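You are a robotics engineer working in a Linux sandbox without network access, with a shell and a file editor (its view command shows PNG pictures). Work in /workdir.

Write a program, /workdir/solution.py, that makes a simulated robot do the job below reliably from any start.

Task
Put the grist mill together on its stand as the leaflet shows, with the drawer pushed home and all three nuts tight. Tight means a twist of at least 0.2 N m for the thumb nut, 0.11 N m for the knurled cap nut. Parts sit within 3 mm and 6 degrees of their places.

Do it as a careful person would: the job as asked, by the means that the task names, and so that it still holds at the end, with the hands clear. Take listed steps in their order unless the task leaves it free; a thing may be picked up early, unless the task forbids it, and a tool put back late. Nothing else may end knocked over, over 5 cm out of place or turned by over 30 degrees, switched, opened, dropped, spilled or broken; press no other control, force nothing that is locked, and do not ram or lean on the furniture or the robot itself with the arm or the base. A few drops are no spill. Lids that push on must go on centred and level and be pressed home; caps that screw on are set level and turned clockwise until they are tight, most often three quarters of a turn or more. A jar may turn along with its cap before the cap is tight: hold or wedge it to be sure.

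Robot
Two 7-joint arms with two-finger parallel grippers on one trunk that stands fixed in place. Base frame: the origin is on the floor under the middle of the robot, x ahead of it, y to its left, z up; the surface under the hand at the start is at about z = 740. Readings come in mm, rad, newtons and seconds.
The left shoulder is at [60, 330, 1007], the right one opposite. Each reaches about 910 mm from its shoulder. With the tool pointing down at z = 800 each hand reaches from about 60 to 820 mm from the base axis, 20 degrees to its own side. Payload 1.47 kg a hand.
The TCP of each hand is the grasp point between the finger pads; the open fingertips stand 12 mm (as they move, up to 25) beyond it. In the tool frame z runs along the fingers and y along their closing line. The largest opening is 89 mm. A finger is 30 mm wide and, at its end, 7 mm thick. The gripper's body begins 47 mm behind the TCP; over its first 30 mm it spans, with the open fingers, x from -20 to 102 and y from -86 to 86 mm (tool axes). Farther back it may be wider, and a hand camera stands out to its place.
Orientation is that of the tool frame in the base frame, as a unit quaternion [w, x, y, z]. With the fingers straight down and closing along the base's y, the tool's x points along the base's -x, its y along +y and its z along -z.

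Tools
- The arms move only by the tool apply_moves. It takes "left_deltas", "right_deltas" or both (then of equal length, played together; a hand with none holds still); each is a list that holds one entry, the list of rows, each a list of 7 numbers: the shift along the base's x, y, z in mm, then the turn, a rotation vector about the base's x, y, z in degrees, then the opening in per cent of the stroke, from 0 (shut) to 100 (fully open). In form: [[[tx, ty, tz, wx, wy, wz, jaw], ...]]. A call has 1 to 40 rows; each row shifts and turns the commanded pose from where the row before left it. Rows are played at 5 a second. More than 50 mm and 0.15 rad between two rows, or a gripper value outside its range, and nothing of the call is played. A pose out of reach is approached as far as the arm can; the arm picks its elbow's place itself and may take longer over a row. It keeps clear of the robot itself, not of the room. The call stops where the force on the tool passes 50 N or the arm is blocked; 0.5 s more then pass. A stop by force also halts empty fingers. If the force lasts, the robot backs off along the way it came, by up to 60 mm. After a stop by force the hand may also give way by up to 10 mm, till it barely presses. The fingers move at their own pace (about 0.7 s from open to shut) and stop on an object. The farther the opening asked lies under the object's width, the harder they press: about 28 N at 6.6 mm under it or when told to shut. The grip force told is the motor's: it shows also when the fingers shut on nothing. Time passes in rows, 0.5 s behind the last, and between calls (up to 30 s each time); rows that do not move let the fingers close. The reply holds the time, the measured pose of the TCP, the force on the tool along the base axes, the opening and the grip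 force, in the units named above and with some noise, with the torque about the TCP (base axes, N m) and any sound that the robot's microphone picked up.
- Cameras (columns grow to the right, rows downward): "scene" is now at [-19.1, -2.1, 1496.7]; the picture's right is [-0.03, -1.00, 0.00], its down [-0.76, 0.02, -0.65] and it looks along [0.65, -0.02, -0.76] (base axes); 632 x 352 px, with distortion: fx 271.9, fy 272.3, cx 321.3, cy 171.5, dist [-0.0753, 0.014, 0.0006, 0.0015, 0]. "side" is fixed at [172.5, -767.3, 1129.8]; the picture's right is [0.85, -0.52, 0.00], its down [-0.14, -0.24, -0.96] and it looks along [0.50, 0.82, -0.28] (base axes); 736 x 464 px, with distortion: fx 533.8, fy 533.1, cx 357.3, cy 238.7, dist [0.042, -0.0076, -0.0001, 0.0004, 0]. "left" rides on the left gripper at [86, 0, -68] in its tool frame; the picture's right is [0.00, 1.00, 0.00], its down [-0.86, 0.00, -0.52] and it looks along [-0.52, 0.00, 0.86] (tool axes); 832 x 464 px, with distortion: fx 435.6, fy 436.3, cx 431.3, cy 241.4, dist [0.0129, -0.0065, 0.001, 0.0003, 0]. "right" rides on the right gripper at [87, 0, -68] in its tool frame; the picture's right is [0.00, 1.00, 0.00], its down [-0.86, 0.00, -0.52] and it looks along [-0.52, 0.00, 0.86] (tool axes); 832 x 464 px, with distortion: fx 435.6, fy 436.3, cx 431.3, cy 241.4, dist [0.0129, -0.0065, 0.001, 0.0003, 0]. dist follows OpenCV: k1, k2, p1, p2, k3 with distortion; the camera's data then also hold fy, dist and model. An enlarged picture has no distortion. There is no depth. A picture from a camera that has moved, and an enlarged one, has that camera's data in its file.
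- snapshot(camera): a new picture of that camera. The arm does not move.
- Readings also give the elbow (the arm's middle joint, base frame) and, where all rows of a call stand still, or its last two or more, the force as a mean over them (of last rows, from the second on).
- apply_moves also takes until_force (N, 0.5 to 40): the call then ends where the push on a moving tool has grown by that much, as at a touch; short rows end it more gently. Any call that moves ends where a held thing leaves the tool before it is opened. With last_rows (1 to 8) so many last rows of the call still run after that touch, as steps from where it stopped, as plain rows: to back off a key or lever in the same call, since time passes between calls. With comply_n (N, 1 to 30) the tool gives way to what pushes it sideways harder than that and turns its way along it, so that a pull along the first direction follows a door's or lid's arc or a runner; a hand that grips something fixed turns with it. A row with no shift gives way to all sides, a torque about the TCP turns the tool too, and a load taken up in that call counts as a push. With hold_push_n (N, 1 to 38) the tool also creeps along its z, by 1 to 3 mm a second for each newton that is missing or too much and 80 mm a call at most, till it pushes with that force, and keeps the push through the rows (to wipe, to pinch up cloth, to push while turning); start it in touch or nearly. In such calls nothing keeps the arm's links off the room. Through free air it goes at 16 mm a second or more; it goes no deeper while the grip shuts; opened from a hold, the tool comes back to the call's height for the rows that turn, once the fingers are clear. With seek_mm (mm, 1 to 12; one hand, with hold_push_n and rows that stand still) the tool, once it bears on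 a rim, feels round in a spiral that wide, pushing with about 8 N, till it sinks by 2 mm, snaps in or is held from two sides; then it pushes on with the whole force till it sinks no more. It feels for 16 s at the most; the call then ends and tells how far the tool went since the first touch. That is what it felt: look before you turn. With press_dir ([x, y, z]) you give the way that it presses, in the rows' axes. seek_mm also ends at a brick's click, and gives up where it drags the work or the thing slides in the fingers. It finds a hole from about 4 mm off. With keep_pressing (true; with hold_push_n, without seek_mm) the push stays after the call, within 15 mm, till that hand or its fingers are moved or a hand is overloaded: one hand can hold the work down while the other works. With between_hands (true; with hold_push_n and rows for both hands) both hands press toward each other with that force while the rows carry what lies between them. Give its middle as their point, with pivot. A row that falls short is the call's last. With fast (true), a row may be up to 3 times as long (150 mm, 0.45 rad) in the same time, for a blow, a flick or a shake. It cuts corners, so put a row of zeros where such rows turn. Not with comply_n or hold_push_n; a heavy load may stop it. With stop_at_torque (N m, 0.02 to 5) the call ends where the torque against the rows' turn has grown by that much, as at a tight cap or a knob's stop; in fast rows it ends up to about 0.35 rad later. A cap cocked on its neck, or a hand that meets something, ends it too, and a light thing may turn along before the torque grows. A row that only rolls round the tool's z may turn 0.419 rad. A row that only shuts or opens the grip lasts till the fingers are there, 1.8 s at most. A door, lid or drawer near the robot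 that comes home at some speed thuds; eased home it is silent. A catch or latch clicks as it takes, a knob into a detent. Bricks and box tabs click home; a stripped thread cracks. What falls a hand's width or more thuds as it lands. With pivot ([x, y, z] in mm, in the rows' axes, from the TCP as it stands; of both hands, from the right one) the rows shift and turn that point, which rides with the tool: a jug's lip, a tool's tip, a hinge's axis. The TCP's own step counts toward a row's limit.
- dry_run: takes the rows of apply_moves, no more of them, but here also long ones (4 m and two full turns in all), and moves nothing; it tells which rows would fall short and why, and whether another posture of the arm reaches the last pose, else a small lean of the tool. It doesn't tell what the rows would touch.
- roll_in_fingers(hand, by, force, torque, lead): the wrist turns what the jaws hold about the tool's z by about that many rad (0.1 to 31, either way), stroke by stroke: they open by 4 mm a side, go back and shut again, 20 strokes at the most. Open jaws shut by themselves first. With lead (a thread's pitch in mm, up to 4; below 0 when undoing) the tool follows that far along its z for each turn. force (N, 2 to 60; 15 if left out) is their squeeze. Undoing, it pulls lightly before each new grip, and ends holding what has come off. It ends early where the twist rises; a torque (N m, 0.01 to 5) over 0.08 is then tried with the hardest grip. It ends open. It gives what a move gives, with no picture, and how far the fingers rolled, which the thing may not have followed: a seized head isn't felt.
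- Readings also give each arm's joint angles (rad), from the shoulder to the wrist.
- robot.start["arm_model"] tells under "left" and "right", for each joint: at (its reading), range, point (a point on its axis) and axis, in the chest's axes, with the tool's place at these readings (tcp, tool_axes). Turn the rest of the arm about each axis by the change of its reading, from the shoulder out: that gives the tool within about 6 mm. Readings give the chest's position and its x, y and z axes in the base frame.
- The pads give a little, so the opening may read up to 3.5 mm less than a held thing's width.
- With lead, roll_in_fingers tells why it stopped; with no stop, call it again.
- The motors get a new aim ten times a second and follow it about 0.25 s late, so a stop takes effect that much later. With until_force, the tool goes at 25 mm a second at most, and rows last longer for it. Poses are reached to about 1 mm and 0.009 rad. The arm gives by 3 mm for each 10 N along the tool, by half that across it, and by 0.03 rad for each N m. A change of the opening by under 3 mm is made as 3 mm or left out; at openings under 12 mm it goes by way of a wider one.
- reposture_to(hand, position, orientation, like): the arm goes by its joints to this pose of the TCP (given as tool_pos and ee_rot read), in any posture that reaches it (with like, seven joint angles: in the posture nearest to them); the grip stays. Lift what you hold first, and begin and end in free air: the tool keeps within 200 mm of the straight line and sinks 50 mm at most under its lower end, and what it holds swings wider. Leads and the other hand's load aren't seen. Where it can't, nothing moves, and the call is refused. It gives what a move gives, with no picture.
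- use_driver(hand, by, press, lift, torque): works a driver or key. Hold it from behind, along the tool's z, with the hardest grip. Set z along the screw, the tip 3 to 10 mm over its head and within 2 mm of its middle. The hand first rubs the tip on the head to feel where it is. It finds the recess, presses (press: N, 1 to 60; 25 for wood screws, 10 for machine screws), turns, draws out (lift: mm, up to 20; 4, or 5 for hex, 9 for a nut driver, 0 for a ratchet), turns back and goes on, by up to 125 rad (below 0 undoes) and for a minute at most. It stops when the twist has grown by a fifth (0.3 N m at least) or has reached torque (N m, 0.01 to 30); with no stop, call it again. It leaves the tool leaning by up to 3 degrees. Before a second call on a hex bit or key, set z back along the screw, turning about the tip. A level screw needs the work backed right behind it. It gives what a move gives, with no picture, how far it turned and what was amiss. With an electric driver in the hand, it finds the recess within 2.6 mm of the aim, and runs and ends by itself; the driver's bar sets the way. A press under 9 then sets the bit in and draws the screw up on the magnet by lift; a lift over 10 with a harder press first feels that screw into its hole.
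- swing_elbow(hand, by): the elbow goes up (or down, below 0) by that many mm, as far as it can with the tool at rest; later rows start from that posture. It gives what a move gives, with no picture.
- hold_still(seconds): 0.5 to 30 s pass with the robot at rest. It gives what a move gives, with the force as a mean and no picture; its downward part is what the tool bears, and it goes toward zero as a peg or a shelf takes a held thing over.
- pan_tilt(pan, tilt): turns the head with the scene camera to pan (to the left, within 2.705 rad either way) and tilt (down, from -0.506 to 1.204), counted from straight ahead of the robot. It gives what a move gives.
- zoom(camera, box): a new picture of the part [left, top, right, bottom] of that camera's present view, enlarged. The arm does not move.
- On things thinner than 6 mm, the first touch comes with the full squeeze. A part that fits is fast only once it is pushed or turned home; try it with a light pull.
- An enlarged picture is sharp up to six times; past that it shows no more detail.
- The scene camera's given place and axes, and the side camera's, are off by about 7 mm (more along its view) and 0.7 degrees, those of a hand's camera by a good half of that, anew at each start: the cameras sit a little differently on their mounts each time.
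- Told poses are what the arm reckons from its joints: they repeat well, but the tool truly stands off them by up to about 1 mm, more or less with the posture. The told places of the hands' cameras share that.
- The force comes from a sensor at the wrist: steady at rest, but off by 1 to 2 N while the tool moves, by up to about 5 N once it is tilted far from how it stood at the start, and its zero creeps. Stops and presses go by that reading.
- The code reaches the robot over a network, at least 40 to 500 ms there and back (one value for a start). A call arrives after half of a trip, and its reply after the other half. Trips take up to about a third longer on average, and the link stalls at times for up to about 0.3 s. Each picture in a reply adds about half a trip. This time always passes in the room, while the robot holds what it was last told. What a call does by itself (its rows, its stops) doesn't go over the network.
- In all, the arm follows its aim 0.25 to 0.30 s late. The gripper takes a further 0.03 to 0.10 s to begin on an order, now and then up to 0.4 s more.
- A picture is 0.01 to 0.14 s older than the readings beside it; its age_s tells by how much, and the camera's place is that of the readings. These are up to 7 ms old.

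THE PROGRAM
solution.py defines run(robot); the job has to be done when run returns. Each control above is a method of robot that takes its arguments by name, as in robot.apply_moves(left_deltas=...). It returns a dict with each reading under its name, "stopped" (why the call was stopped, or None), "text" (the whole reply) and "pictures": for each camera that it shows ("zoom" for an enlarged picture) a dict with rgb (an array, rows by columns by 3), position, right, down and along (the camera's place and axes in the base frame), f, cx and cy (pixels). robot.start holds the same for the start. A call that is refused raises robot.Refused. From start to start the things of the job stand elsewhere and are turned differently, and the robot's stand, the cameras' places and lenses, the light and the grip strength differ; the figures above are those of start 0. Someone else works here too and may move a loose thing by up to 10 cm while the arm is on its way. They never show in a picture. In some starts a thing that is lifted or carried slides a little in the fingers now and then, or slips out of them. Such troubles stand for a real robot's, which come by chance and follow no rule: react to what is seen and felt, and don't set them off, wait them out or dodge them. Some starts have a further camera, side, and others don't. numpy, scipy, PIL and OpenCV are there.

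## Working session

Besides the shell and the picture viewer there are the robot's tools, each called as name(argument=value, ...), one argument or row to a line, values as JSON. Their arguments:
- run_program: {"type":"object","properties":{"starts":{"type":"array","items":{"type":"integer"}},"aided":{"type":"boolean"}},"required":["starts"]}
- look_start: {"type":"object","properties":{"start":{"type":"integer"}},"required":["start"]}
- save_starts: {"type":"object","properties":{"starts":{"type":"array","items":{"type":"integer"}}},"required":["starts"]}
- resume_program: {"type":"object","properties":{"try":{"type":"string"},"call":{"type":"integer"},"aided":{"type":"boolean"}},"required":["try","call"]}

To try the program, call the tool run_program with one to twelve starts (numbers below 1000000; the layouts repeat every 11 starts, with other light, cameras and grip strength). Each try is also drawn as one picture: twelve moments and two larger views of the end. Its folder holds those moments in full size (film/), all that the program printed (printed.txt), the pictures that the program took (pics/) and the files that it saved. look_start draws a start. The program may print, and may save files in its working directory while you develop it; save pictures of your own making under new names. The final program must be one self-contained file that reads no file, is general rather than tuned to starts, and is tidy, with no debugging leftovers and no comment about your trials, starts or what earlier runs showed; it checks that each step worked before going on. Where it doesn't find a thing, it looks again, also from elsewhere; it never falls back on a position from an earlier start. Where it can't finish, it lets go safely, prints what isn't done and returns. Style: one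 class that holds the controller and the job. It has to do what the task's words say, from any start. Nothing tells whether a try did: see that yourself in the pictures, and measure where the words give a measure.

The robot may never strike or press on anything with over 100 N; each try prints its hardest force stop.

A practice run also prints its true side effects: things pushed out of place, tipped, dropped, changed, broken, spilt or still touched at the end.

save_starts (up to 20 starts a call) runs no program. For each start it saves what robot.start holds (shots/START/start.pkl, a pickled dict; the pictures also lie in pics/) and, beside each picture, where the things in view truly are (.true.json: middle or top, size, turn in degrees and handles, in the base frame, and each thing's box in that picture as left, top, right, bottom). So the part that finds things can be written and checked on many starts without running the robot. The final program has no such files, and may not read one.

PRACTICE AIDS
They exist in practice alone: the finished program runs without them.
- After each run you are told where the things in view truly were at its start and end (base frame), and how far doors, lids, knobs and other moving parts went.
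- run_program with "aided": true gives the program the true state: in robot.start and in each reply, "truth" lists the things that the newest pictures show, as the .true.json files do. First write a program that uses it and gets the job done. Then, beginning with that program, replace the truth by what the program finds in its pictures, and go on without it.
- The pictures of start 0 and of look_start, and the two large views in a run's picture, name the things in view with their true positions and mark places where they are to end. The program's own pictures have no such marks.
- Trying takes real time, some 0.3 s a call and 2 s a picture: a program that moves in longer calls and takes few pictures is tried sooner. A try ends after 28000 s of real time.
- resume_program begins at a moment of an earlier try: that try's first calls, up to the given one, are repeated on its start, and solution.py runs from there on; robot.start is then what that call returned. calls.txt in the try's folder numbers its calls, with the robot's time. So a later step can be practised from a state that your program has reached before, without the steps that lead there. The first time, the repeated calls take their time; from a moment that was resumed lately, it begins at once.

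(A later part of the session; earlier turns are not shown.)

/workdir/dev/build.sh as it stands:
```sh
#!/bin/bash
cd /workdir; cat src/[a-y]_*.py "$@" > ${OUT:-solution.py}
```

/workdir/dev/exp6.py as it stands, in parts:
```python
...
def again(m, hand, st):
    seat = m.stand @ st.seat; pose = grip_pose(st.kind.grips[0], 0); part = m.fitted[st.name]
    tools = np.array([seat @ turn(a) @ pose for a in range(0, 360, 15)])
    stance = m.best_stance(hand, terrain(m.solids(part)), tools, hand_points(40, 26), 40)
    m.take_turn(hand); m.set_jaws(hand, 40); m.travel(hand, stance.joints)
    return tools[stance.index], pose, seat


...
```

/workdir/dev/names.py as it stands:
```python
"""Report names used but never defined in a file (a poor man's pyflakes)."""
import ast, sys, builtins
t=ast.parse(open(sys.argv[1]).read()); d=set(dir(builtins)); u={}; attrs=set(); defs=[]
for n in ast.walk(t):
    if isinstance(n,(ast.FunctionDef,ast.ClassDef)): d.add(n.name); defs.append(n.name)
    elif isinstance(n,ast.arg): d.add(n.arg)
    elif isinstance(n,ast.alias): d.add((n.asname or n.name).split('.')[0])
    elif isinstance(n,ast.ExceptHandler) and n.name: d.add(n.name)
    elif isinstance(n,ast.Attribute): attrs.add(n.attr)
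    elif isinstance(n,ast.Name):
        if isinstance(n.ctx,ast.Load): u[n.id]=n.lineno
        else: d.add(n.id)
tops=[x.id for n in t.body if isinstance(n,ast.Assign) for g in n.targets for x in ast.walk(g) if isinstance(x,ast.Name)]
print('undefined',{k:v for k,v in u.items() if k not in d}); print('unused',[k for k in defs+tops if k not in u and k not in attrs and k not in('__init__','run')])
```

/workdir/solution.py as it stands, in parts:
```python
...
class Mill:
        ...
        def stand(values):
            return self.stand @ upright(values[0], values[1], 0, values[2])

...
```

```bash
cd /workdir && cat src/h_job.py src/z_run.py
```

```text
    def pending(self):
        return [step for step in LEAFLET if step.name not in self.fitted]

    def missing(self):
        """The kinds of the parts that aren't fitted and whose places aren't known."""
        kinds = [step.kind for step in self.pending()]
        for part in self.loose:
            kinds.remove(part.kind)
        return kinds

    def plausible(self, fit):
        """Whether a fit is well borne out, and lies in the next seat or else clear of all other things."""
        points, length = carry(fit.pose, fit.kind.hull), np.linalg.norm(fit.kind.edges[:, 3:], axis=1).sum()
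        if fit.score < 0.55 or fit.evidence * len(fit.matches) < 0.27 * length:
            return False
        return (self.in_seat(self.pending()[0], fit)
                or points[:, 2].min() > TABLE - 3 and distance(self.solids(self.parts()), points).min() > -4.5)

    def examine(self, point):
        """Look closely for the missing parts near a point on which they might lie."""
        radius = max(extent(kind, np.eye(4))[1] for kind in self.missing())
        views = self.look_round(point + [0, 0, 15], 1.3 * radius + 30)
        for view in views:
            view.screens += self.solids(self.parts())
        while views and self.missing():
            fits = [fit for kind in dict.fromkeys(self.missing()) for fit in pin_down(views, kind, point) if self.plausible(fit)]
            if not fits:
                return
            found = max(fits, key=lambda fit: fit.evidence)
            self.loose.append(Record(kind=found.kind, pose=found.pose))
            for view in views:
                view.screens += solids_of([found])

    def hunt(self, views):
        """Examine what the views show besides the known things, and the next seat, till no part is missing."""
        radius, count = min(extent(kind, np.eye(4))[1] for kind in self.missing()), 4 + len(self.missing())
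        for view in views:
            view.screens += solids_of(self.parts()) + moved(self.stand, STAND_POSTS + [tube(0, 2, 26)]) + moved(self.rack.pose, RACK_POSTS)
        places = [leftovers(views, self.stand, (-50, 50, -78, 78), radius, 2),
                  leftovers(views, self.rack.pose @ shift(z=8), (-86, 86, -24, 78), radius, 2)]
        for view in views:
            view.screens += self.solids([])
        places.append(leftovers(views, shift(z=-STAND_HEIGHT) @ self.stand, (-405, 395, -600, WALL - 10), radius, count))
        places = [place for _, place in sorted(itertools.chain(*places), key=lambda pair: -pair[0])]
        for point in places[:1] + [(self.stand @ self.pending()[0].seat)[:3, 3]] + places[1:]:
            if self.missing():
                self.examine(point)

    def survey(self, offset=0):
        """Look over the whole table, and find the parts that are still to be fitted."""
        views = []
        for hand, side in SIDES.items():
            self.set_jaws(hand, FULL_OPENING)
            views += [self.look_down(hand, x + offset, self.stand[1, 3] + side * y) for x, y in SURVEY]
        views = [view for view in views if view]
        for view in views:
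            view.screens += moved(self.stand, FURNITURE)
        masked = [Record(**{**vars(view), "screens": view.screens + moved(self.stand, STAND.solids) + solids_of(self.fitted.values())})
                  for view in views]
        if self.rack:
            self.loose = [part for part in self.loose if still_there(masked, part)]
        else:
            self.rack = find_rack(masked)
            self.fixtures = solids_of([self.rack])
            self.loose = find_parts(masked, self.rack, self.missing())
        self.ready = {}
        if self.missing():
            self.hunt(views)

    def inspect(self, hand, part, reach=7):
        """Fit a part that should lie at about its pose, in an enlarged picture."""
        middle, radius = extent(part.kind, part.pose)
        view, period = self.look(hand, middle, radius + reach + 3), part.kind.period if standing(part.pose) else 360
        view.screens += self.solids(self.parts(part))
        return locate(view, part, reach, (0, -4, 4) if period == 360 else wrap(np.arange(0, period, 6), period) if period else (0,))

    def check_load(self, hand, view):
        """Find how the held part sits in the fingers now; the less likely a change is, the better it must suit the picture."""
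        load, loosely = self.held[hand], [3, 0.3, 3, 0.3, 5, 0.5]
        pose, frame = view.tool @ load.in_hand, view.tool @ spin([0, pitch_of(view.tool), 0])
        frame[:3, 3] = (pose @ load.grip.frame)[:3, 3]
        fits = [(0, refine([view], load.kind, pose, [0.15, 0.3, 0.15, 0.3, 0.3, 0.5], frame))]
        fits += [(doubt, refine([view], load.kind, pose, spread, frame, (4, 2.5, 1.5, 1, 0.6, 0.4)))
                 for doubt, spread in ((0.1, [0.15, 0.3, 4, 0.3, 5, 0.5]), (0.16, loosely))]
        if max(fit.score for _, fit in fits) < 0.55:
            starts = [shift(z=-down) @ frame @ spin([0, angle, 0]) @ inverse(frame) @ pose
                      for down in range(0, 46, 3) for angle in range(-30, 31, 6)]
            fits += [(0.1, refine([view], load.kind, start, loosely, frame, (2.5, 1.5, 1, 0.6, 0.4)))
                     for start in search([view], load.kind, starts, 3)[:4]]
        _, found = max(fits, key=lambda pair: pair[1].score - pair[0])
        if found.score < 0.42:
            raise Trouble("the part has shifted in the fingers")
        load.in_hand = clamped(inverse(view.tool) @ found.pose, load.grip)

    def take_aim(self, hand, goal):
        """The goal on the stand as it lies in the same picture as the held part."""
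        view, load = self.look(hand), self.held[hand]
        view.screens += solids_of(self.fitted.values())
        self.check_load(hand, view)
        if tilt_of(view.tool @ load.in_hand) > 10:
            raise Trouble("the part has tipped in the fingers")
        view.screens += moved(view.tool @ load.in_hand, load.kind.solids)
        stand = refine([view], STAND, self.stand, [1, 1, 0, 0, 0, 0.1])
        return stand.pose @ inverse(self.stand) @ goal if stand.score > 0.4 else goal

    # ------------------------------------------------------------ handling

    def take_stance(self, stance, width, alone=True):
        """Bring a stance's hand to its posture with the jaws so wide, and return the hand."""
        if np.isinf(stance.cost):
            raise Trouble("no hand gets there")
        if alone:
            self.take_turn(stance.hand)
        self.set_jaws(stance.hand, width)
        self.travel(stance.hand, stance.joints)
        return stance.hand

    def reach_in(self, hand, pose):
        if self.move(hand, pose, until_force=6):
            raise Trouble("something is in the way of the fingers")

    def approach(self, planner):
        """Hover over a part and look at it closely, planning anew until it lies as the plan takes it to."""
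        for _ in range(4):
            plan = planner()
            if np.isinf(plan.cost):
                raise Trouble("there is no way to carry the part")
            hand, part = self.take_stance(plan, opening_for(plan.grip.width)), plan.part
            part.pose = part.pose @ plan.turn
            seen = self.inspect(hand, part)
            if seen.score < 0.45:
                self.loose.remove(part)
                raise Trouble("the part isn't where it was")
            change, part.pose = inverse(part.pose) @ seen.pose, seen.pose
            if np.linalg.norm(change[:3, 3]) < 3 and np.linalg.norm(rotation_between(np.eye(4), change)) < 4:
                return plan
        raise Trouble("the part doesn't stay in its place")

    def fetch(self, planner):
        """Pick up a part by the planner's plan, and return that plan."""
        plan = self.approach(planner)
        hand, part, grip = plan.hand, plan.part, plan.grip
        entry = part.pose @ plan.hold @ shift(z=-plan.entry)
        self.move(hand, shift(z=plan.hover - 10) @ entry)
        self.reach_in(hand, entry)
        if plan.entry:
            self.reach_in(hand, part.pose @ plan.hold)
        self.set_jaws(hand, 0)
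        self.loose.remove(part)
        if not max(1.5, grip.width - 4 if standing(part.pose) else 0) < self.opening(hand) < grip.width + 2.5:
            raise Trouble("the fingers have missed the part")
        view = self.look(hand)
        gripped = locate(view, part, 3, (0,)) if standing(part.pose) else locate(view, part, 6, range(-48, 49, 6))
        in_hand = inverse(view.tool) @ gripped.pose if gripped.score > SEEN else inverse(plan.hold)
        self.held[hand] = Record(kind=part.kind, in_hand=clamped(in_hand, grip), grip=grip)
        if self.rise(hand, plan.hover, until_force=12):
            self.held[hand] = None
            raise Trouble("the part is caught")
        return plan

    def bring(self, hand, pose, **options):
        """Move the held part straight to a pose."""
        return self.move(hand, pose @ inverse(self.held[hand].in_hand), **options)

    def load_pose(self, hand):
        return self.tool(hand) @ self.held[hand].in_hand

    def let_go(self, hand, height):
        """Stop pressing, then open the jaws and rise in stages, since there may be little room round the part."""
        width, self.held[hand] = self.held[hand].grip.width, None
        self.rise(hand, max(0, (self.tool(hand) - self.aims[hand])[2, 3]))
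        for more, up in ((3.5, 5), (7, 8), (14, height - 13)):
            self.set_jaws(hand, width + more)
            self.rise(hand, up, until_force=8)

    def back_off(self, hand):
        """Go straight back to where the hand last stood in free air."""
        if not self.held[hand]:
            self.set_jaws(hand, max(self.jaws[hand], self.opening(hand) + 8))
        if np.linalg.norm((self.havens[hand] - self.tool(hand))[:3, 3]) > 5:
            self.move(hand, self.havens[hand], until_force=15)

    def free_spots(self, part):
        """Places near a part where it can stand with room round it, each with a cost."""
        room = self.room(self.parts(part), moved(self.stand, [DRAWER_LANE]))
        gaps = cv2.distanceTransform((room.maps[0] == 0).astype(np.uint8), cv2.DIST_L2, 3).ravel()
        middle, radius = extent(part.kind, np.eye(4))
        spots = np.array([(x, y) for x in range(360, 601, 20) for y in range(-440, int(room.wall) - 180, 20)])
        costs = np.hypot(*(spots - part.pose[:2, 3]).T) + 12 * np.maximum(radius + 55 - gaps[map_cells(spots)], 0)
        for _ in range(8):
            spot, cost = spots[costs.argmin()], costs.min() / 100
            for yaw in range(0, part.kind.period if part.kind.period > 60 else 1, 90):
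                yield Record(kind=part.kind, pose=upright(*spot, TABLE, yaw_of(part.pose) + yaw) @ shift(*-middle[:2]), cost=cost)
            costs[np.hypot(*(spots - spot).T) < 90] = np.inf

    def put_down(self, hand, spots=()):
        """Set the held part down at one of some spots, or else at any free one, as nearly upright as the hand can."""
        load, room = self.held[hand], self.room(self.parts())
        points = hand_points(opening_for(load.grip.width), load.grip.width)
        with contextlib.suppress(Trouble):
            self.check_load(hand, self.look(hand))
        hold, anywhere = inverse(load.in_hand), list(self.free_spots(Record(kind=load.kind, pose=self.load_pose(hand))))
        spots = [*spots, *(Record(pose=spot.pose, cost=spot.cost + 15 * bool(spots)) for spot in anywhere)]
        costs, goals = map(np.array, zip(*placings(load.kind, hold, points, spots) or [(np.inf, np.eye(4))]))
        stance = self.best_stance([hand], room, goals @ hold, points, HOVER, costs)
        if np.isinf(stance.cost):
            raise Trouble("there is no place to put the part down")
        goal = goals[stance.index]
        self.travel(hand, stance.joints)
        self.bring(hand, shift(z=-3) @ goal, until_force=5)
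        self.let_go(hand, HOVER)
        if standing(goal):
            self.loose.append(Record(kind=load.kind, pose=lying(load.kind, goal, TABLE)))
        else:
            self.examine(np.r_[extent(load.kind, goal)[0][:2], TABLE])

    def plan_step(self, step, candidates, around):
        """The best plan to bring one of some candidates to a step's seat, with other parts around."""
        if step.kind is DRAWER:
            goal, lift = self.stand @ step.seat @ shift(-48), HOVER
        else:
            goal, lift = shift(z=step.stop) @ self.seat_for(step), step.free + 15 - step.stop
        goals = [(0, goal @ one) for one in symmetries(step.kind) if one[2, 2] > 0]
        plans = [self.plan(self.room([other for other in around if other is not part]), part,
                           [grip for grip in grips_offered(part) if grip.fits and (standing(part.pose) or part.kind in LANKY)],
                           lambda *_: goals, lift) for part in candidates if part.kind is step.kind]
        return min(plans, key=lambda plan: plan.cost, default=Record(cost=np.inf, part=None))

    def plan_move(self, part, spots):
        """The best plan to set a part down at one of some spots; grips near the pads' sides, or askew, serve where no other does."""
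        ways = [(grips_offered, (0.5,)), (grips_offered, (0.17, 0.83))] + [(grips_askew, (0.5,))] * (not standing(part.pose))
        for offer, shares in ways:
            plan = self.plan(self.room(self.parts(part)), part, offer(part),
                             lambda hold, points: placings(part.kind, hold, points, spots), HOVER, shares)
            if np.isfinite(plan.cost):
                break
        return plan

    def move_aside(self, part, spots):
        """Carry a part to the best of some spots; returns whether there was a way to."""
        spots, planner = list(spots), functools.lru_cache(maxsize=1)(lambda _: self.plan_move(part, spots))
        if not spots or np.isinf(planner(part.pose.tobytes()).cost):
            return False
        self.put_down(self.fetch(lambda: planner(part.pose.tobytes())).hand, spots)
        return True

    def in_lane(self, part):
        """Whether a part lies where the drawer has yet to pass."""
        return ("drawer" not in self.fitted and part.kind is not DRAWER
                and distance(moved(self.stand, [DRAWER_LANE]), carry(part.pose, part.kind.hull)).min() < 0)

    def make_way(self):
        """Move a part that lies badly, blocks the drawer, or will be hard to reach once the mill has grown; returns whether it did."""
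        built, waiting = list(self.fitted.values()), list(self.loose)
        for step in self.pending():
            part = self.ready.get(step)
            if part not in waiting:
                around = built + [part for part in waiting if not self.in_lane(part)]
                plan = self.plan_step(step, waiting, around)
                part, around = plan.part, [other for other in around if other is not plan.part]
                cost = np.inf if part and self.in_lane(part) else plan.cost
                if cost < EASY:
                    self.ready[step] = part
< truncated lines 265-271 >
...                       return True
            waiting = [other for other in waiting if other is not part]
            built.append(Record(kind=step.kind, pose=self.stand @ step.seat))
        return False

    def fetch_for(self, step):
        for _ in range(10):
            if not self.make_way():
                break
        if not any(part.kind is step.kind for part in self.loose):
            raise Trouble("the part isn't found")
        return self.fetch(lambda: self.plan_step(step, self.loose, self.parts()))

    # ------------------------------------------------------------ the drawer

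    def slide_in(self, step):
        plan = self.fetch_for(step)
        hand, seat = plan.hand, self.stand @ step.seat
        above = seat @ shift(-104, 0, step.free) @ inverse(self.held[hand].in_hand)
        self.travel(hand, solve(self.arms[hand], above[None], [plan.put])[0][0])
        aim = self.take_aim(hand, seat)
        self.bring(hand, aim @ shift(-104, 0, step.free - 5))
        if self.bring(hand, aim @ shift(-104, 0, 2), until_force=6):
            raise Trouble("something lies before the drawer's slot")
        for aside in (0, 1.3, -1.3, 2.6, -2.6):
            self.bring(hand, aim @ shift(-102, aside, 2), until_force=8)
            self.bring(hand, aim @ shift(-48, aside, 2), until_force=8)
            depth = (inverse(aim) @ self.load_pose(hand))[0, 3]
            if depth > -65:
                self.fitted[step.name] = Record(kind=DRAWER, pose=seat @ shift(depth))
                return self.let_go(hand, 50)
        self.bring(hand, aim @ shift(-104, 0, 2), until_force=8)
        raise Trouble("the drawer doesn't enter its slot")

    def push_home(self, step):
        """Push the drawer in by its knob with shut fingers."""
        seat, drawer = self.stand @ step.seat, self.fitted[step.name]
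        touch, out = seat @ shift(-82, 0, 14 + fingertip(0)), (inverse(seat) @ drawer.pose)[0, 3]
        tools = np.array([touch @ hand_down(yaw) for yaw in (0, 180)])
        stance = self.best_stance(SIDES, self.room(self.parts()), shift(min(out - 10, -58)) @ tools, hand_points(0, 0), HOVER)
        hand = self.take_stance(stance, 0)
        self.reach_in(hand, stance.tool)
        for force, stride in ((15, 5), (35, 3)):
            self.move(hand, shift(30) @ tools[stance.index], stride=stride, until_force=force)
            beyond = carry(inverse(touch), self.tool(hand)[:3, 3])[0]
            if beyond > -1:
                break
        self.move(hand, shift(min(beyond, 0) - 15) @ tools[stance.index])
        self.rise(hand, HOVER + 10)
        drawer.pose = seat @ shift(min(beyond, 0))
        if not -1 < beyond < 5:
            raise Trouble("the drawer doesn't go home")

    # ------------------------------------------------------------ parts that go on from above

    def seat_for(self, step):
        """A part's seat; the rotor's parts take the turn that its hexagons have, with the crank toward the free hand."""
        seat, rotor = self.stand @ step.seat, [part for part in self.fitted.values() if part.kind in ROTOR]
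        if step.kind is CRANK:
            seat = seat @ turn(self.parking_yaw() - yaw_of(step.seat))
        if rotor and step.kind in ROTOR:
            seat = seat @ turn(wrap(yaw_of(rotor[-1].pose) - yaw_of(self.stand), 60))
        return seat

    def lower(self, hand, step, seat):
        """Lower the held part to its seat, feeling for the hole and for the hexagon where it sticks."""
        def height():
            return self.load_pose(hand)[2, 3] - seat[2, 3] - step.stop

        self.bring(hand, shift(z=step.free + 8) @ seat)
        for x, y, twist in np.diff(PROBES.get(step.kind, np.zeros((3, 3))), axis=0, prepend=0):
            if x or y or twist:
                self.rise(hand, 2.5)
                self.bring(hand, self.aims[hand] @ self.held[hand].in_hand @ upright(x, y, 0, twist))
            self.rise(hand, -height() - step.press, stride=5, until_force=4 if step.kind is CRANK else 7)
            if height() > 1.5 and step.kind is not CRANK:
                self.play(hand, [np.zeros(6)] * 3, hold_push_n=8, seek_mm=3, press_dir=[0, 0, -1])
                self.aims[hand] = self.tool(hand)
                self.feel_load(hand, None)
            if height() < 1.5:
                return
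        raise Trouble("the part doesn't go down to its seat")

    def drop_in(self, step):
        plan = self.fetch_for(step)
        hand, seat = plan.hand, shift(z=-step.stop) @ plan.goal
        self.travel(hand, plan.put)
        self.lower(hand, step, self.take_aim(hand, seat))
        seat = rolled_as(seat, self.load_pose(hand)) if step.kind in ROTOR else plan.goal if step.pitch else seat
        part = self.fitted[step.name] = Record(kind=step.kind, pose=seat)
        self.let_go(hand, max(30, step.free + 5 - step.stop))
        seen = self.inspect(hand, part, 3)
        if seen.score < SEEN or np.linalg.norm((seen.pose - part.pose)[:3, 3]) > 4.5:
            del self.fitted[step.name]
            raise Trouble("the part isn't seen in its seat")
        if step.kind in ROTOR:
            part.pose = part.pose @ turn(yaw_of(inverse(part.pose) @ seen.pose))

    # ------------------------------------------------------------ the nuts

    def over_nut(self, step, hand, angle=0):
        """A stance over a nut that leaves the wrist room to turn it by an angle.

        Its tool pose has the fingertips on the knurled rim, as upright as the arm's reach allows.
        """
        arm, grip, room = self.arms[hand], step.kind.grips[0], self.room(self.parts(self.fitted[step.name]))
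        seats = self.stand @ step.seat @ symmetries(step.kind) @ shift(z=3.5)
        stance = self.best_stance([hand], room, seats @ grip_pose(grip, -8), hand_points(opening_for(grip.width), grip.width), 40)
        if np.isfinite(stance.cost):
            leans = np.arange(0, 3, 0.4)
            tools = np.array([seats[stance.index] @ grip_pose(grip, -lean) for lean in leans])
            joints, reached = solve(arm, tools, [stance.joints] * len(tools))
            costs = np.where(reached, 1.5 * leans + 20 * np.maximum(0.7 - joints[:, 3], 0) - joints[:, 3], np.inf)
            stance.cost += costs.min()
            stance.joints[6] = math.radians(angle / 2) * (arm.axes[6] @ arm.tool[:3, 2])
            stance.hover = forward(arm, stance.joints)[0][0]
            stance.tool = rolled_as(tools[costs.argmin()], stance.hover)
        return stance

    def tighten(self, hand, aim):
        """Turn a nut on in short steps with the hardest grip, a quarter turn at most; returns the greatest twist that it held at rest."""
        free, twists = self.twist(hand), [0]
        self.set_jaws(hand, 0)
        while len(twists) < 10 and max(twists) < aim:
            self.move(hand, self.aims[hand] @ turn(10))
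            twists.append(self.twist(hand) - free)
        return max(twists)

    def screw_down(self, step, hands, alone=True):
        """Spin a nut down, then tighten it by the measured twist: well past what is asked, unless the fingers slip before."""
        nut, width = self.fitted[step.name], opening_for(step.kind.grips[0].width)
        stance = min((self.over_nut(step, hand) for hand in hands), key=lambda stance: stance.cost)
        hand, spinning, twists = self.take_stance(stance, width, alone), True, [0]
        for _ in range(20):
            self.reach_in(hand, stance.tool)
            if spinning:
                spinning = not self.call("roll_in_fingers", hand=hand, by=14, force=15, torque=0.08, lead=step.pitch)["stopped"]
                self.aims[hand] = self.tool(hand)
            else:
                twists.append(self.tighten(hand, step.torque + 0.1))
                spinning = twists[-1] < 0.05
            self.havens[hand] = rolled_as(stance.hover, self.tool(hand))
            self.set_jaws(hand, width)
            if twists[-1] >= step.torque + 0.1 or sum(twist > step.torque + 0.03 for twist in twists) > 2:
                break
        else:
            raise Trouble("the nut doesn't get tight")
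        self.back_off(hand)
        nut.pose = self.stand @ step.seat
        seen = self.inspect(hand, nut, 6)
        if seen.score < SEEN or np.linalg.norm((seen.pose - nut.pose)[:3, 3]) > 3.5:
            raise Trouble("the nut isn't down on its seat")
        print(f"The {step.name} holds a twist of {max(twists):.2f} N m.")

    def free_hand(self):
        """The hand that is farther from the stand, and holds the crank while the other turns the cap."""
        return "right" if self.stand[1, 3] > 0 else "left"

    def parking_yaw(self):
        return 150 * SIDES[self.free_hand()]

    def find_crank(self, hand):
        """The crank's turn on the stand, from a picture from above."""
        crank = self.fitted["crank"]
        for yaw in (180, 90, 270):
            if self.face([hand], [viewpoint(crank.pose[:3, 3], yaw + more, -31, 230) for more in (0, 30, -30)]):
                view = self.look(hand, crank.pose[:3, 3], 100)
                view.screens += self.solids(self.parts(crank))
                start = search([view], CRANK, [crank.pose @ turn(angle) for angle in range(0, 360, 3)], 2)[0]
                seen = refine([view], CRANK, start, [1, 1, 0, 0, 4, 3])
                if seen.score > 0.4:
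                    crank.pose = crank.pose @ turn(yaw_of(inverse(crank.pose) @ seen.pose))
                    return yaw_of(inverse(self.stand) @ crank.pose)
        raise Trouble("the crank isn't seen")

    def turn_crank(self, yaw, tolerance):
        """Turn the rotor by the cap nut, clockwise but for small corrections, till the crank points along yaw."""
        hand = OTHER[self.free_hand()]
        for _ in range(6):
            angle = wrap(yaw - self.find_crank(hand))
            if abs(angle) < tolerance:
                return
            angle = max(wrap(angle + 160) - 160, -200)
            stance = self.over_nut(LEAFLET[-1], hand, angle)
            self.take_stance(stance, opening_for(CAP.grips[0].width))
            self.reach_in(hand, stance.tool)
            self.set_jaws(hand, 0)
            jammed = any(self.move(hand, self.aims[hand] @ turn(-angle / 2), stop_at_torque=0.15) for _ in range(2))
            self.havens[hand] = rolled_as(stance.hover, self.aims[hand])
            self.back_off(hand)
            if jammed:
                raise Trouble("the rotor doesn't turn freely")
        raise Trouble("the crank doesn't come to its place")

    def cage_knob(self, hand):
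        """Put level fingers loosely round the crank's knob, so that the rotor can't turn."""
        crank = self.fitted["crank"]
        tools = np.array([crank.pose @ shift(70, 0, 27) @ hand_down(yaw, lean) @ shift(z=-86)
                          for lean in (-85, -80) for yaw in (0, 15, -15, 30, -30)])
        stance = self.best_stance([hand], self.room(self.parts(crank)), tools, hand_points(60, 26), 0)
        self.take_stance(stance, 60)
        self.reach_in(hand, stance.tool @ shift(z=70))
        self.set_jaws(hand, 26)

    def tighten_cap(self, step):
        holder = self.free_hand()
        self.turn_crank(self.parking_yaw(), 35)
        self.cage_knob(holder)
        self.screw_down(step, [OTHER[holder]], alone=False)
        self.set_jaws(holder, 60)
        self.back_off(holder)

    # ------------------------------------------------------------ the job

    def in_seat(self, step, part):
        """Whether a part lies in a step's seat, or so near that the step's last push or turns bring it there."""
        way = block(-85 * (step.kind is DRAWER), 0, 0, 0, 0, step.stop if step.pitch else 0)
        return part.kind is step.kind and any(
            distance([way], pose[:3, 3]) < 2.5 and tilt_of(pose) < 8 and (step.kind in ROTOR or abs(yaw_of(pose)) < 8)
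            for pose in inverse(self.stand @ step.seat) @ part.pose @ symmetries(part.kind))

    def fit(self, step):
        """Put a step's part in, unless it is there already, and push or screw it home."""
        for part in [part for part in self.loose if self.in_seat(step, part)][:1]:
            self.loose.remove(part)
            self.fitted[step.name] = part
        try:
            if step.name not in self.fitted:
                (self.slide_in if step.kind is DRAWER else self.drop_in)(step)
            if step.kind is DRAWER:
                self.push_home(step)
            elif step.kind is CAP:
                self.tighten_cap(step)
            elif step.kind is NUT:
                self.screw_down(step, SIDES)
        except Trouble:
            if step.name in self.fitted:
                self.loose.append(self.fitted.pop(step.name))
            raise

    def take_stock(self):
        """Survey the table, from other places too while a part is missing."""
        for offset in (0, 30, -30):
            self.survey(offset)
            if not self.missing():
                return

    def empty_hands(self):
        for hand in sorted(SIDES, key=lambda hand: -self.tool(hand)[2, 3]):
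            self.back_off(hand)
        for hand in SIDES:
            if self.held[hand]:
                self.put_down(hand)

    def persist(self, name, action):
        """Carry out an action; after trouble get the hands clear, see afresh where everything is, and try again.

        Places to which an arm found no way are shunned on every other attempt.
        """
        for attempt in range(ATTEMPTS):
            try:
                if attempt:
                    self.empty_hands()
                if attempt and self.rack:
                    self.take_stock()
                if attempt % 2 == 0:
                    self.rest_at(self.rests)
                return action()
            except Trouble as trouble:
                print(f"{name}: {trouble}")
        raise Trouble(f"{name}: giving up")

    def actions(self):
        """The job's actions in their order, each with its name."""
        return [("find the stand", self.find_stand), ("gauge the cameras", self.calibrate), ("find the parts", self.take_stock),
                *((f"fit the {step.name}", functools.partial(self.fit, step)) for step in LEAFLET),
                ("turn the crank to its place", lambda: self.turn_crank(CRANK_YAW, 2))]

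    def withdraw(self):
        """Leave both hands empty and out of the way."""
        for action in (self.empty_hands, *(functools.partial(self.park, hand) for hand in SIDES)):
            with contextlib.suppress(Trouble, self.robot.Refused):
                action()

    def assemble(self):
        pending = self.actions()
        try:
            while pending:
                self.persist(*pending[0])
                pending.pop(0)
        except (Trouble, self.robot.Refused) as trouble:
            print(trouble)
        self.withdraw()
        print("Not done: " + ", ".join(name for name, _ in pending) + "." if pending else "The mill is put together.")


def run(robot):
    Mill(robot).assemble()
```

```bash
cd /workdir && cat src/g_mill.py
```

```text
# ---------------------------------------------------------------- the robot and the job

LEANS = (0, -10, 10, -20, 20, -30, 30, -37, -42, 35, -48, 39, -55, 43, -60, -64)
ATTEMPTS = 8
EASY = 12
STAND_VIEWS = ((90, -31, 330), (135, 0, 155), (180, -31, 260), (225, 0, 155), (270, -15, 300), (315, 0, 155), (20, 10, 170))
SURVEY = ((400, 100), (400, 300), (570, 200), (750, 300), (750, 100))
# The offsets (x, y, turn) at which a part is tried that sticks on a hexagon.
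PROBES = {kind: [(0, 0, angle) for angle in (0, 0, 5, -5, 10, -10, 15, -15)] for kind in (CONE, WORM)}
PROBES[CRANK] = [(x, y, angle) for x, y in ((0, 0), (0.7, 0), (-0.7, 0), (0, 0.7), (0, -0.7))
                 for angle in (0, 7, -7, 15, -15, 23, -23, 30)]
TALLEST = 150
SURROUNDINGS = [block(*sides, -STAND_HEIGHT, TALLEST - STAND_HEIGHT) for s in BOTH
                for sides in ((s * 130, s * 500, -700, 700), (-500, 500, s * 135, s * 700))]


class Mill:
    def __init__(self, robot):
        self.robot = robot
        self.readings = robot.start
        self.arms = {hand: arm_from(robot.start["arm_model"][hand], robot.start) for hand in SIDES}
        self.rest_at({hand: self.joints(hand) for hand in SIDES})
        self.lenses = {hand: Record(size=np.array(picture["rgb"].shape[1::-1]), f=picture["f"],
                                    centre=np.array([picture["cx"], picture["cy"]]))
                       for hand, picture in robot.start["pictures"].items() if hand in SIDES}
        self.mounts = {hand: np.eye(4) for hand in SIDES}
        self.offsets = {hand: np.zeros(3) for hand in SIDES}
        self.aims = {hand: self.tool(hand) for hand in SIDES}
        self.havens = dict(self.aims)
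        self.jaws = {hand: FULL_OPENING for hand in SIDES}
        self.held = {hand: None for hand in SIDES}
        # Till the stand shows where the side wall is, the wall is taken to be right beside the left elbow.
        self.stand = upright(650, robot.start["left_elbow"][1] + 135 - WALL, TABLE + STAND_HEIGHT)
        self.fixtures = [layer(TALLEST)]
        self.rack = None
        self.loose = []
        self.fitted = {}
        self.ready = {}

    # ------------------------------------------------------------ readings and motion

    def call(self, control, **arguments):
        reply = getattr(self.robot, control)(**arguments)
        if "left_tool_pos" in reply:
            self.readings = reply
        return reply

    def tool(self, hand):
        w, x, y, z = self.readings[hand + "_ee_rot"]
        pose = shift(*(self.readings[hand + "_tool_pos"] + self.offsets[hand]))
        pose[:3, :3] = Rotation.from_quat([x, y, z, w]).as_matrix()
        return pose

    def joints(self, hand):
        return np.array(self.readings[hand + "_joint angles"], float)

    def opening(self, hand):
        return self.readings[hand + "_gripper_width"]

    def twist(self, hand):
        return self.readings[hand + "_moment"][2]

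    def play(self, hand, rows, **options):
        """Play rows of shifts and turns with the jaws as last set; returns why the call stopped, if it did."""
        jaw = 100 * self.jaws[hand] / FULL_OPENING
        rows = [[*map(float, row), jaw] for row in rows]
        return self.call("apply_moves", **{hand + "_deltas": [rows]}, **options)["stopped"]

    def move(self, hand, target, stride=20.0, **options):
        """Go straight to a pose; returns why the hand stopped short of it, if it did."""
        start = self.aims[hand]
        way = np.r_[target[:3, 3] - start[:3, 3], rotation_between(start, target)]
        count = min(40, math.ceil(max(np.linalg.norm(way[:3]) / stride, np.linalg.norm(way[3:]) / 7, 1)))
        stopped = self.play(hand, [way / count] * count, **options)
        tool = self.tool(hand)
        if not stopped:
            self.aims[hand] = target
        elif "on the row's line" in stopped and np.linalg.norm(way[:3]) > 1:
            part = way * ((tool[:3, 3] - start[:3, 3]) @ way[:3]) / (way[:3] @ way[:3])
            self.aims[hand] = shift(*(start[:3, 3] + part[:3])) @ spin(part[3:]) @ shift(*-start[:3, 3]) @ start
        else:
            self.aims[hand] = tool
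        self.feel_load(hand, stopped)
        return stopped

    def feel_load(self, hand, stopped):
        """Make sure that what the hand should hold is still between its fingers."""
        if self.held[hand] and stopped and "left the tool" in stopped:
            self.call("hold_still", seconds=1.0)
        if self.held[hand] and self.opening(hand) < 1.5:
            self.held[hand] = None
            raise Trouble("the part slipped out of the fingers")

    def rise(self, hand, height, **options):
        return self.move(hand, shift(z=height) @ self.aims[hand], **options)

    def set_jaws(self, hand, width):
        self.jaws[hand] = float(np.clip(width, 0, FULL_OPENING))
        self.play(hand, [np.zeros(6)])

    def parts(self, without=None):
        return [part for part in self.loose + list(self.fitted.values()) if part is not without]

    def solids(self, parts):
        return moved(self.stand, STAND.solids + FURNITURE) + self.fixtures + solids_of(parts)

    def room(self, parts, more=()):
        return terrain(self.solids(parts) + list(more), self.stand[1, 3] + WALL)

    def route(self, hand, goal):
        """Postures by way of which the arm gets to the goal with the most room for the least travel."""
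        arm, start, load = self.arms[hand], self.joints(hand), self.held[hand]
        room = self.room(self.parts(), [layer(30)])
        points = hand_points(*[min(FULL_OPENING, round(self.opening(hand)))] * 2)
        if load:
            points = np.vstack([points, np.insert(skin(moved(load.in_hand, load.kind.solids), 8), 3, 1, 1)])

        def cost(a, b, leaving=False):
            ends = forward(arm, [a, b])[0]
            length = np.linalg.norm(ends[0, :3, 3] - ends[1, :3, 3]) + 90 * np.abs(a - b).max()
            path = np.linspace(a, b, int(length / 18) + 3)[1:None if b is not goal else -1]
            gaps = np.minimum(hand_clearance(room, forward(arm, path)[0], points), arm_clearance(room, arm, path))
            if leaving:
                gaps[np.logical_and.accumulate(gaps < 2)] = 2
            return 100 + length + np.interp(gaps, (-1, *MARGINS), (1e5, 1e4, 900, 400, 150, 50, 10, 0)).sum()

        def lifted(joints):
            tool = forward(arm, joints)[0][0]
            inward = (arm.points[0] - tool[:3, 3]) * [1, 1, 0]
            poses = np.array([shift(*(share * inward)) @ shift(z=up) @ tool for share, up in (
                (0, 50), (0, 120), (0, 200), (0.15, 40), (0.15, 150), (0.3, 240))])
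            found, reached = solve(arm, poses, [joints] * len(poses))
            return list(found[reached & (np.abs(found[:, 6]) < 3)])

        direct = cost(start, goal)
        if direct < 1000:
            return [goal]
        staggered = [start + (goal - start) * np.r_[swing, [rest] * 6] for swing, rest in ((0, 0.5), (0.15, 0.7), (1, 0.5), (0.85, 0.3))]
        firsts = [(0, [])] + [(cost(start, via, True), [via]) for via in lifted(start) + staggered]
        lasts = [(0, [])] + [(cost(via, goal), [via]) for via in lifted(goal)]
        total, vias = min(((a + b + cost((first or [start])[0], (last or [goal])[0]), first + last)
                           for a, first in firsts for b, last in lasts), key=lambda way: way[0])
        for offset in np.random.default_rng(0).normal(0, 0.3, (150, 7)) if total > 5e3 else ():
            way = [start, *vias, goal]
            legs = [cost(a, b, a is start) for a, b in zip(way, way[1:])]
            worst = int(np.argmax(legs))
            via = np.clip((way[worst] + way[worst + 1]) / 2 + offset, *arm.limits.T)
            gain = legs[worst] - cost(way[worst], via, worst == 0) - cost(via, way[worst + 1])
            if gain > legs[worst] / 2:
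                vias, total = vias[:worst] + [via] + vias[worst:], sum(legs) - gain
            if total < 5e3:
                break
        if total > 3e4:
            raise NoWay("there is no clear way for the arm")
        return vias + [goal]

    def reposture(self, hand, joints, splits=2):
        tool = forward(self.arms[hand], joints)[0][0]
        x, y, z, w = Rotation.from_matrix(tool[:3, :3]).as_quat().tolist()
        try:
            stopped = self.call("reposture_to", hand=hand, position=(tool[:3, 3] - self.offsets[hand]).tolist(),
                                orientation=[w, x, y, z], like=joints.tolist())["stopped"]
        except self.robot.Refused as refusal:
            if not splits:
                raise NoWay(f"the arm can't go there ({refusal})") from refusal
            self.reposture(hand, (self.joints(hand) + joints) / 2, splits - 1)
            return self.reposture(hand, joints, splits - 1)
        self.aims[hand] = self.tool(hand) if stopped else tool
        self.havens[hand] = shift(z=20 * bool(stopped)) @ self.aims[hand]
        self.feel_load(hand, stopped)
        if stopped:
            raise Trouble(stopped)

    def travel(self, hand, goal):
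        arm = self.arms[hand]
        try:
            for via in self.route(hand, goal):
                for joints in short_legs(arm, self.joints(hand), via):
                    self.reposture(hand, joints)
        except NoWay:
            arm.keep_out += moved(shift(*forward(arm, goal)[1][0, 5]), [block(-1, 1, -1, 1, -1, 1)])
            raise

    def rest_at(self, rests):
        """Set the postures in which the arms wait; each arm keeps clear of the other's, and of the trunk."""
        self.rests = rests
        for hand, other in OTHER.items():
            self.arms[hand].keep_out = TRUNK + arm_solids(self.arms[other], rests[other])

    def park(self, hand):
        if np.abs(self.joints(hand) - self.rests[hand]).max() > 0.3:
            self.travel(hand, self.rests[hand])

    def take_turn(self, hand):
        """Send the other arm out of the way."""
        self.park(OTHER[hand])

    # ------------------------------------------------------------ planning

    def best_stance(self, hands, room, tools, points, lift, extra=0):
        """Of some hands and tool poses, those with the most room and the easiest reach from that far above."""
        best = Record(cost=np.inf)
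        for hand in hands:
            costs, joints = stances(room, self.arms[hand], tools, points, lift)
            index = (costs + extra).argmin()
            if costs[index] < best.cost:
                best = Record(cost=costs[index], hand=hand, index=index, tool=tools[index], joints=joints[index])
        return best

    def plan(self, room, part, offered, goals_for, lift, shares=(0.5,)):
        """The best hand and grip to carry a part to one of the goals that a hold allows, which it enters from that far above."""
        kind, turns, best = part.kind, symmetries(part.kind), Record(cost=np.inf, part=part)
        hover, entry = lift_for(room, part), 0 if standing(part.pose) else 20
        for lean, width in itertools.product(LEANS, dict.fromkeys(grip.width for grip in offered)):
            base = abs(lean) / 12 + (lean > 0)
            holds = [(grip, grip_pose(grip, lean, share)) for grip in offered for share in shares
                     if grip.width == width and base < best.cost]
            holds = [(grip, hold) for grip, hold in holds if can_pinch(kind, grip, hold, entry)]
            points = hand_points(opening_for(width), width)
            swept = np.vstack([points, points - [0, 0, entry, 0]]) if entry else points
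            for hand in SIDES if holds else ():
                pick_costs, picks = stances(room, self.arms[hand], np.array([part.pose @ turns @ hold for _, hold in holds]), swept, hover)
                costs = base + pick_costs.min(1) + [2 * (not grip.fits) for grip, _ in holds]
                ways = [(costs[k] + extra, k, goal) for k in np.flatnonzero(costs < best.cost)
                        for extra, goal in goals_for(holds[k][1], points) if costs[k] + extra < best.cost]
                if not ways:
                    continue
                put_costs, puts = stances(room, self.arms[hand], np.array([goal @ holds[k][1] for _, k, goal in ways]), points, lift)
                totals = put_costs + [way[0] for way in ways]
                if totals.min() < best.cost:
                    _, k, goal = ways[totals.argmin()]
                    (grip, hold), pick = holds[k], pick_costs[k].argmin()
                    best = Record(cost=totals.min(), hand=hand, part=part, grip=grip, hold=hold, lean=lean, hover=hover, entry=entry,
                                  joints=picks[k, pick], turn=turns[pick], put=puts[totals.argmin()], goal=goal)
        return best

    # ------------------------------------------------------------ looking

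    def look(self, hand, point=None, radius=None):
        """A picture from a hand's camera, enlarged round a point if one is given."""
        self.call("hold_still", seconds=0.5)
        if point is None:
            picture = self.call("snapshot", camera=hand)["pictures"][hand]
        else:
            lens = self.lenses[hand]
            *across, depth = carry(inverse(self.tool(hand) @ CAMERA_IN_TOOL @ self.mounts[hand]), point)
            half = lens.size * np.clip(lens.f * radius / depth / lens.size[1], 1 / 12, 0.498)
            middle = np.clip(lens.centre + lens.f * np.array(across) / depth, half, lens.size - half)
            box = np.r_[middle - half, middle + half].astype(int).tolist()
            picture = self.call("zoom", camera=hand, box=box)["pictures"]["zoom"]
        view, gap = view_of(picture), self.opening(hand)
        view.tool = view.camera @ inverse(CAMERA_IN_TOOL)
        view.tool[:3, 3] = self.tool(hand)[:3, 3]
        view.camera = view.tool @ CAMERA_IN_TOOL @ self.mounts[hand]
        view.screens = moved(view.tool, [block(-16, 16, s * (gap / 2 - 0.5), s * (gap / 2 + 14), -50,
                                               fingertip(gap) + 1) for s in BOTH])
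        return view

    def face(self, hands, tools):
        """Bring a camera to the easiest of some viewpoints; returns its hand, or None if none gets there."""
        points = hand_points(*[min(FULL_OPENING, round(max(map(self.opening, hands))))] * 2)
        stance = self.best_stance(hands, self.room(self.parts()), np.array(tools), points, 0)
        if np.isfinite(stance.cost):
            self.take_turn(stance.hand)
            with contextlib.suppress(NoWay):
                self.travel(stance.hand, stance.joints)
                return stance.hand

    def look_down(self, hand, x, y):
        """A picture from high over a place on the table, or None if the arm can't get there."""
        if self.face([hand], [viewpoint([x, y, TABLE], 180, -31, reach) for reach in (430, 390)]):
            return self.look(hand)

    def look_round(self, point, radius):
        """Enlarged pictures of a place from high above it on three sides."""
        near = "left" if point[1] > self.stand[1, 3] else "right"
        views = []
        for slants in ([(0, -25), (0, -40)], *[[(s * 22, -back) for back in (-10, 5, 20, 32)] for s in BOTH]):
            tools = [shift(*point) @ spin([*slant, 0]) @ viewpoint(np.zeros(3), 180, -31, reach)
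                     for slant in slants for reach in (360, 420)]
            hand = self.face([near], tools) or self.face([OTHER[near]], tools)
            if hand:
                views.append(self.look(hand, point, radius))
        return views

    def find_stand(self):
        for hand, x, y in (("right", 630, -130), ("right", 560, -220), ("right", 720, -180), ("left", 630, 130), ("left", 700, 60)):
            views = [view for view in [self.look_down(hand, x, y)] if view]
            poses = sightings(ground_plan(views), STAND, shift(z=STAND_HEIGHT), range(-30, 31, 3), 3) if views else []
            for found in (confirm(views, STAND, pose) for pose in poses):
                if found.score > 0.42:
                    self.stand = found.pose
                    self.fixtures = moved(self.stand, SURROUNDINGS)
                    self.rest_at({hand: postures(self.arms[hand], shift(300, side * 360, 1100) @ hand_down(180, -20))[0][0]
                                  for hand, side in SIDES.items()})
                    return
        raise Trouble("the stand isn't found")

    def calibrate(self):
        """Find how each camera sits on its hand, and where the stand is, from views of the stand from all sides."""
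        sights = []
        for index, hand in enumerate(SIDES):
            self.set_jaws(hand, 0)
            for yaw, lean, reach in STAND_VIEWS:
                middle = carry(self.stand, [0, 0, 20])
                if self.face([hand], [viewpoint(middle, SIDES[hand] * (yaw + more), lean, reach) for more in (0, 20, -20, 40, -40)]):
                    view = self.look(hand, middle, 125)
                    start = search([view], STAND, [self.stand], 14)[0]
                    found = refine([view], STAND, start, [5, 5, 8, 1, 1, 2], reaches=(5, 3, 2, 1.2, 0.7, 0.5))
                    if found.score > 0.45:
                        sights.append((index, found.matches[0]))
        if min(sum(index == sight[0] for sight in sights) for index in (0, 1)) < 3:
            raise Trouble("the stand isn't seen well enough")

        def stand(values):
            return self.stand @ upright(values[0], values[1], 0, values[2])

        def residuals(values):
            hands = values[3:].reshape(2, 9)
            return np.concatenate([misfit(match, stand(values), shift(*hands[k, 6:]) @ match.view.camera @ nudge(hands[k, :6]))
                                   for k, match in sights])

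        values, weights = np.zeros(21), np.concatenate([match.weights for _, match in sights]) / 10
        for scale in (10, 1.5, 0.5):
            values = least_squares(residuals, values, weights, scale, [20, 20, 5] + 2 * [4, 4, 8, 0.5, 0.5, 0.5, 1, 1, 1.5])
        self.stand = stand(values)
        for hand, found in zip(SIDES, values[3:].reshape(2, 9)):
            self.mounts[hand], self.offsets[hand] = nudge(found[:6]), found[6:]
            self.aims[hand] = shift(*found[6:]) @ self.aims[hand]
```

```bash
cd /workdir && python3 - <<'E'
p='src/a_geo.py'
s=open(p).read()
if not s.startswith('"""'):
    s='''"""Puts the grist mill together on its stand.

The hand cameras are gauged on the stand, and the parts are found by fitting their edge models to the pictures. Each
part is then carried to its seat in the leaflet's order and checked there by sight; the nuts are tightened by the
twist measured at the wrist. After any trouble the table is surveyed afresh and the step is tried again.
"""
'''+s
    open(p,'w').write(s)
E
dev/build.sh src/z_run.py; python3 dev/names.py solution.py; head -12 solution.py; tail -5 solution.py; rm -rf old/src_037; cp -r src old/src_037; cp solution.py old/solution_037.py; df -h /workdir | tail -1
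```

```text
undefined {}
unused []
"""Puts the grist mill together on its stand.

The hand cameras are gauged on the stand, and the parts are found by fitting their edge models to the pictures. Each
part is then carried to its seat in the leaflet's order and checked there by sight; the nuts are tightened by the
twist measured at the wrist. After any trouble the table is surveyed afresh and the step is tried again.
"""
import contextlib
import functools
import itertools
import math

import cv2
        print("Not done: " + ", ".join(name for name, _ in pending) + "." if pending else "The mill is put together.")


def run(robot):
    Mill(robot).assemble()
/dev/vda        252G  2.9G   79G   4% /
```

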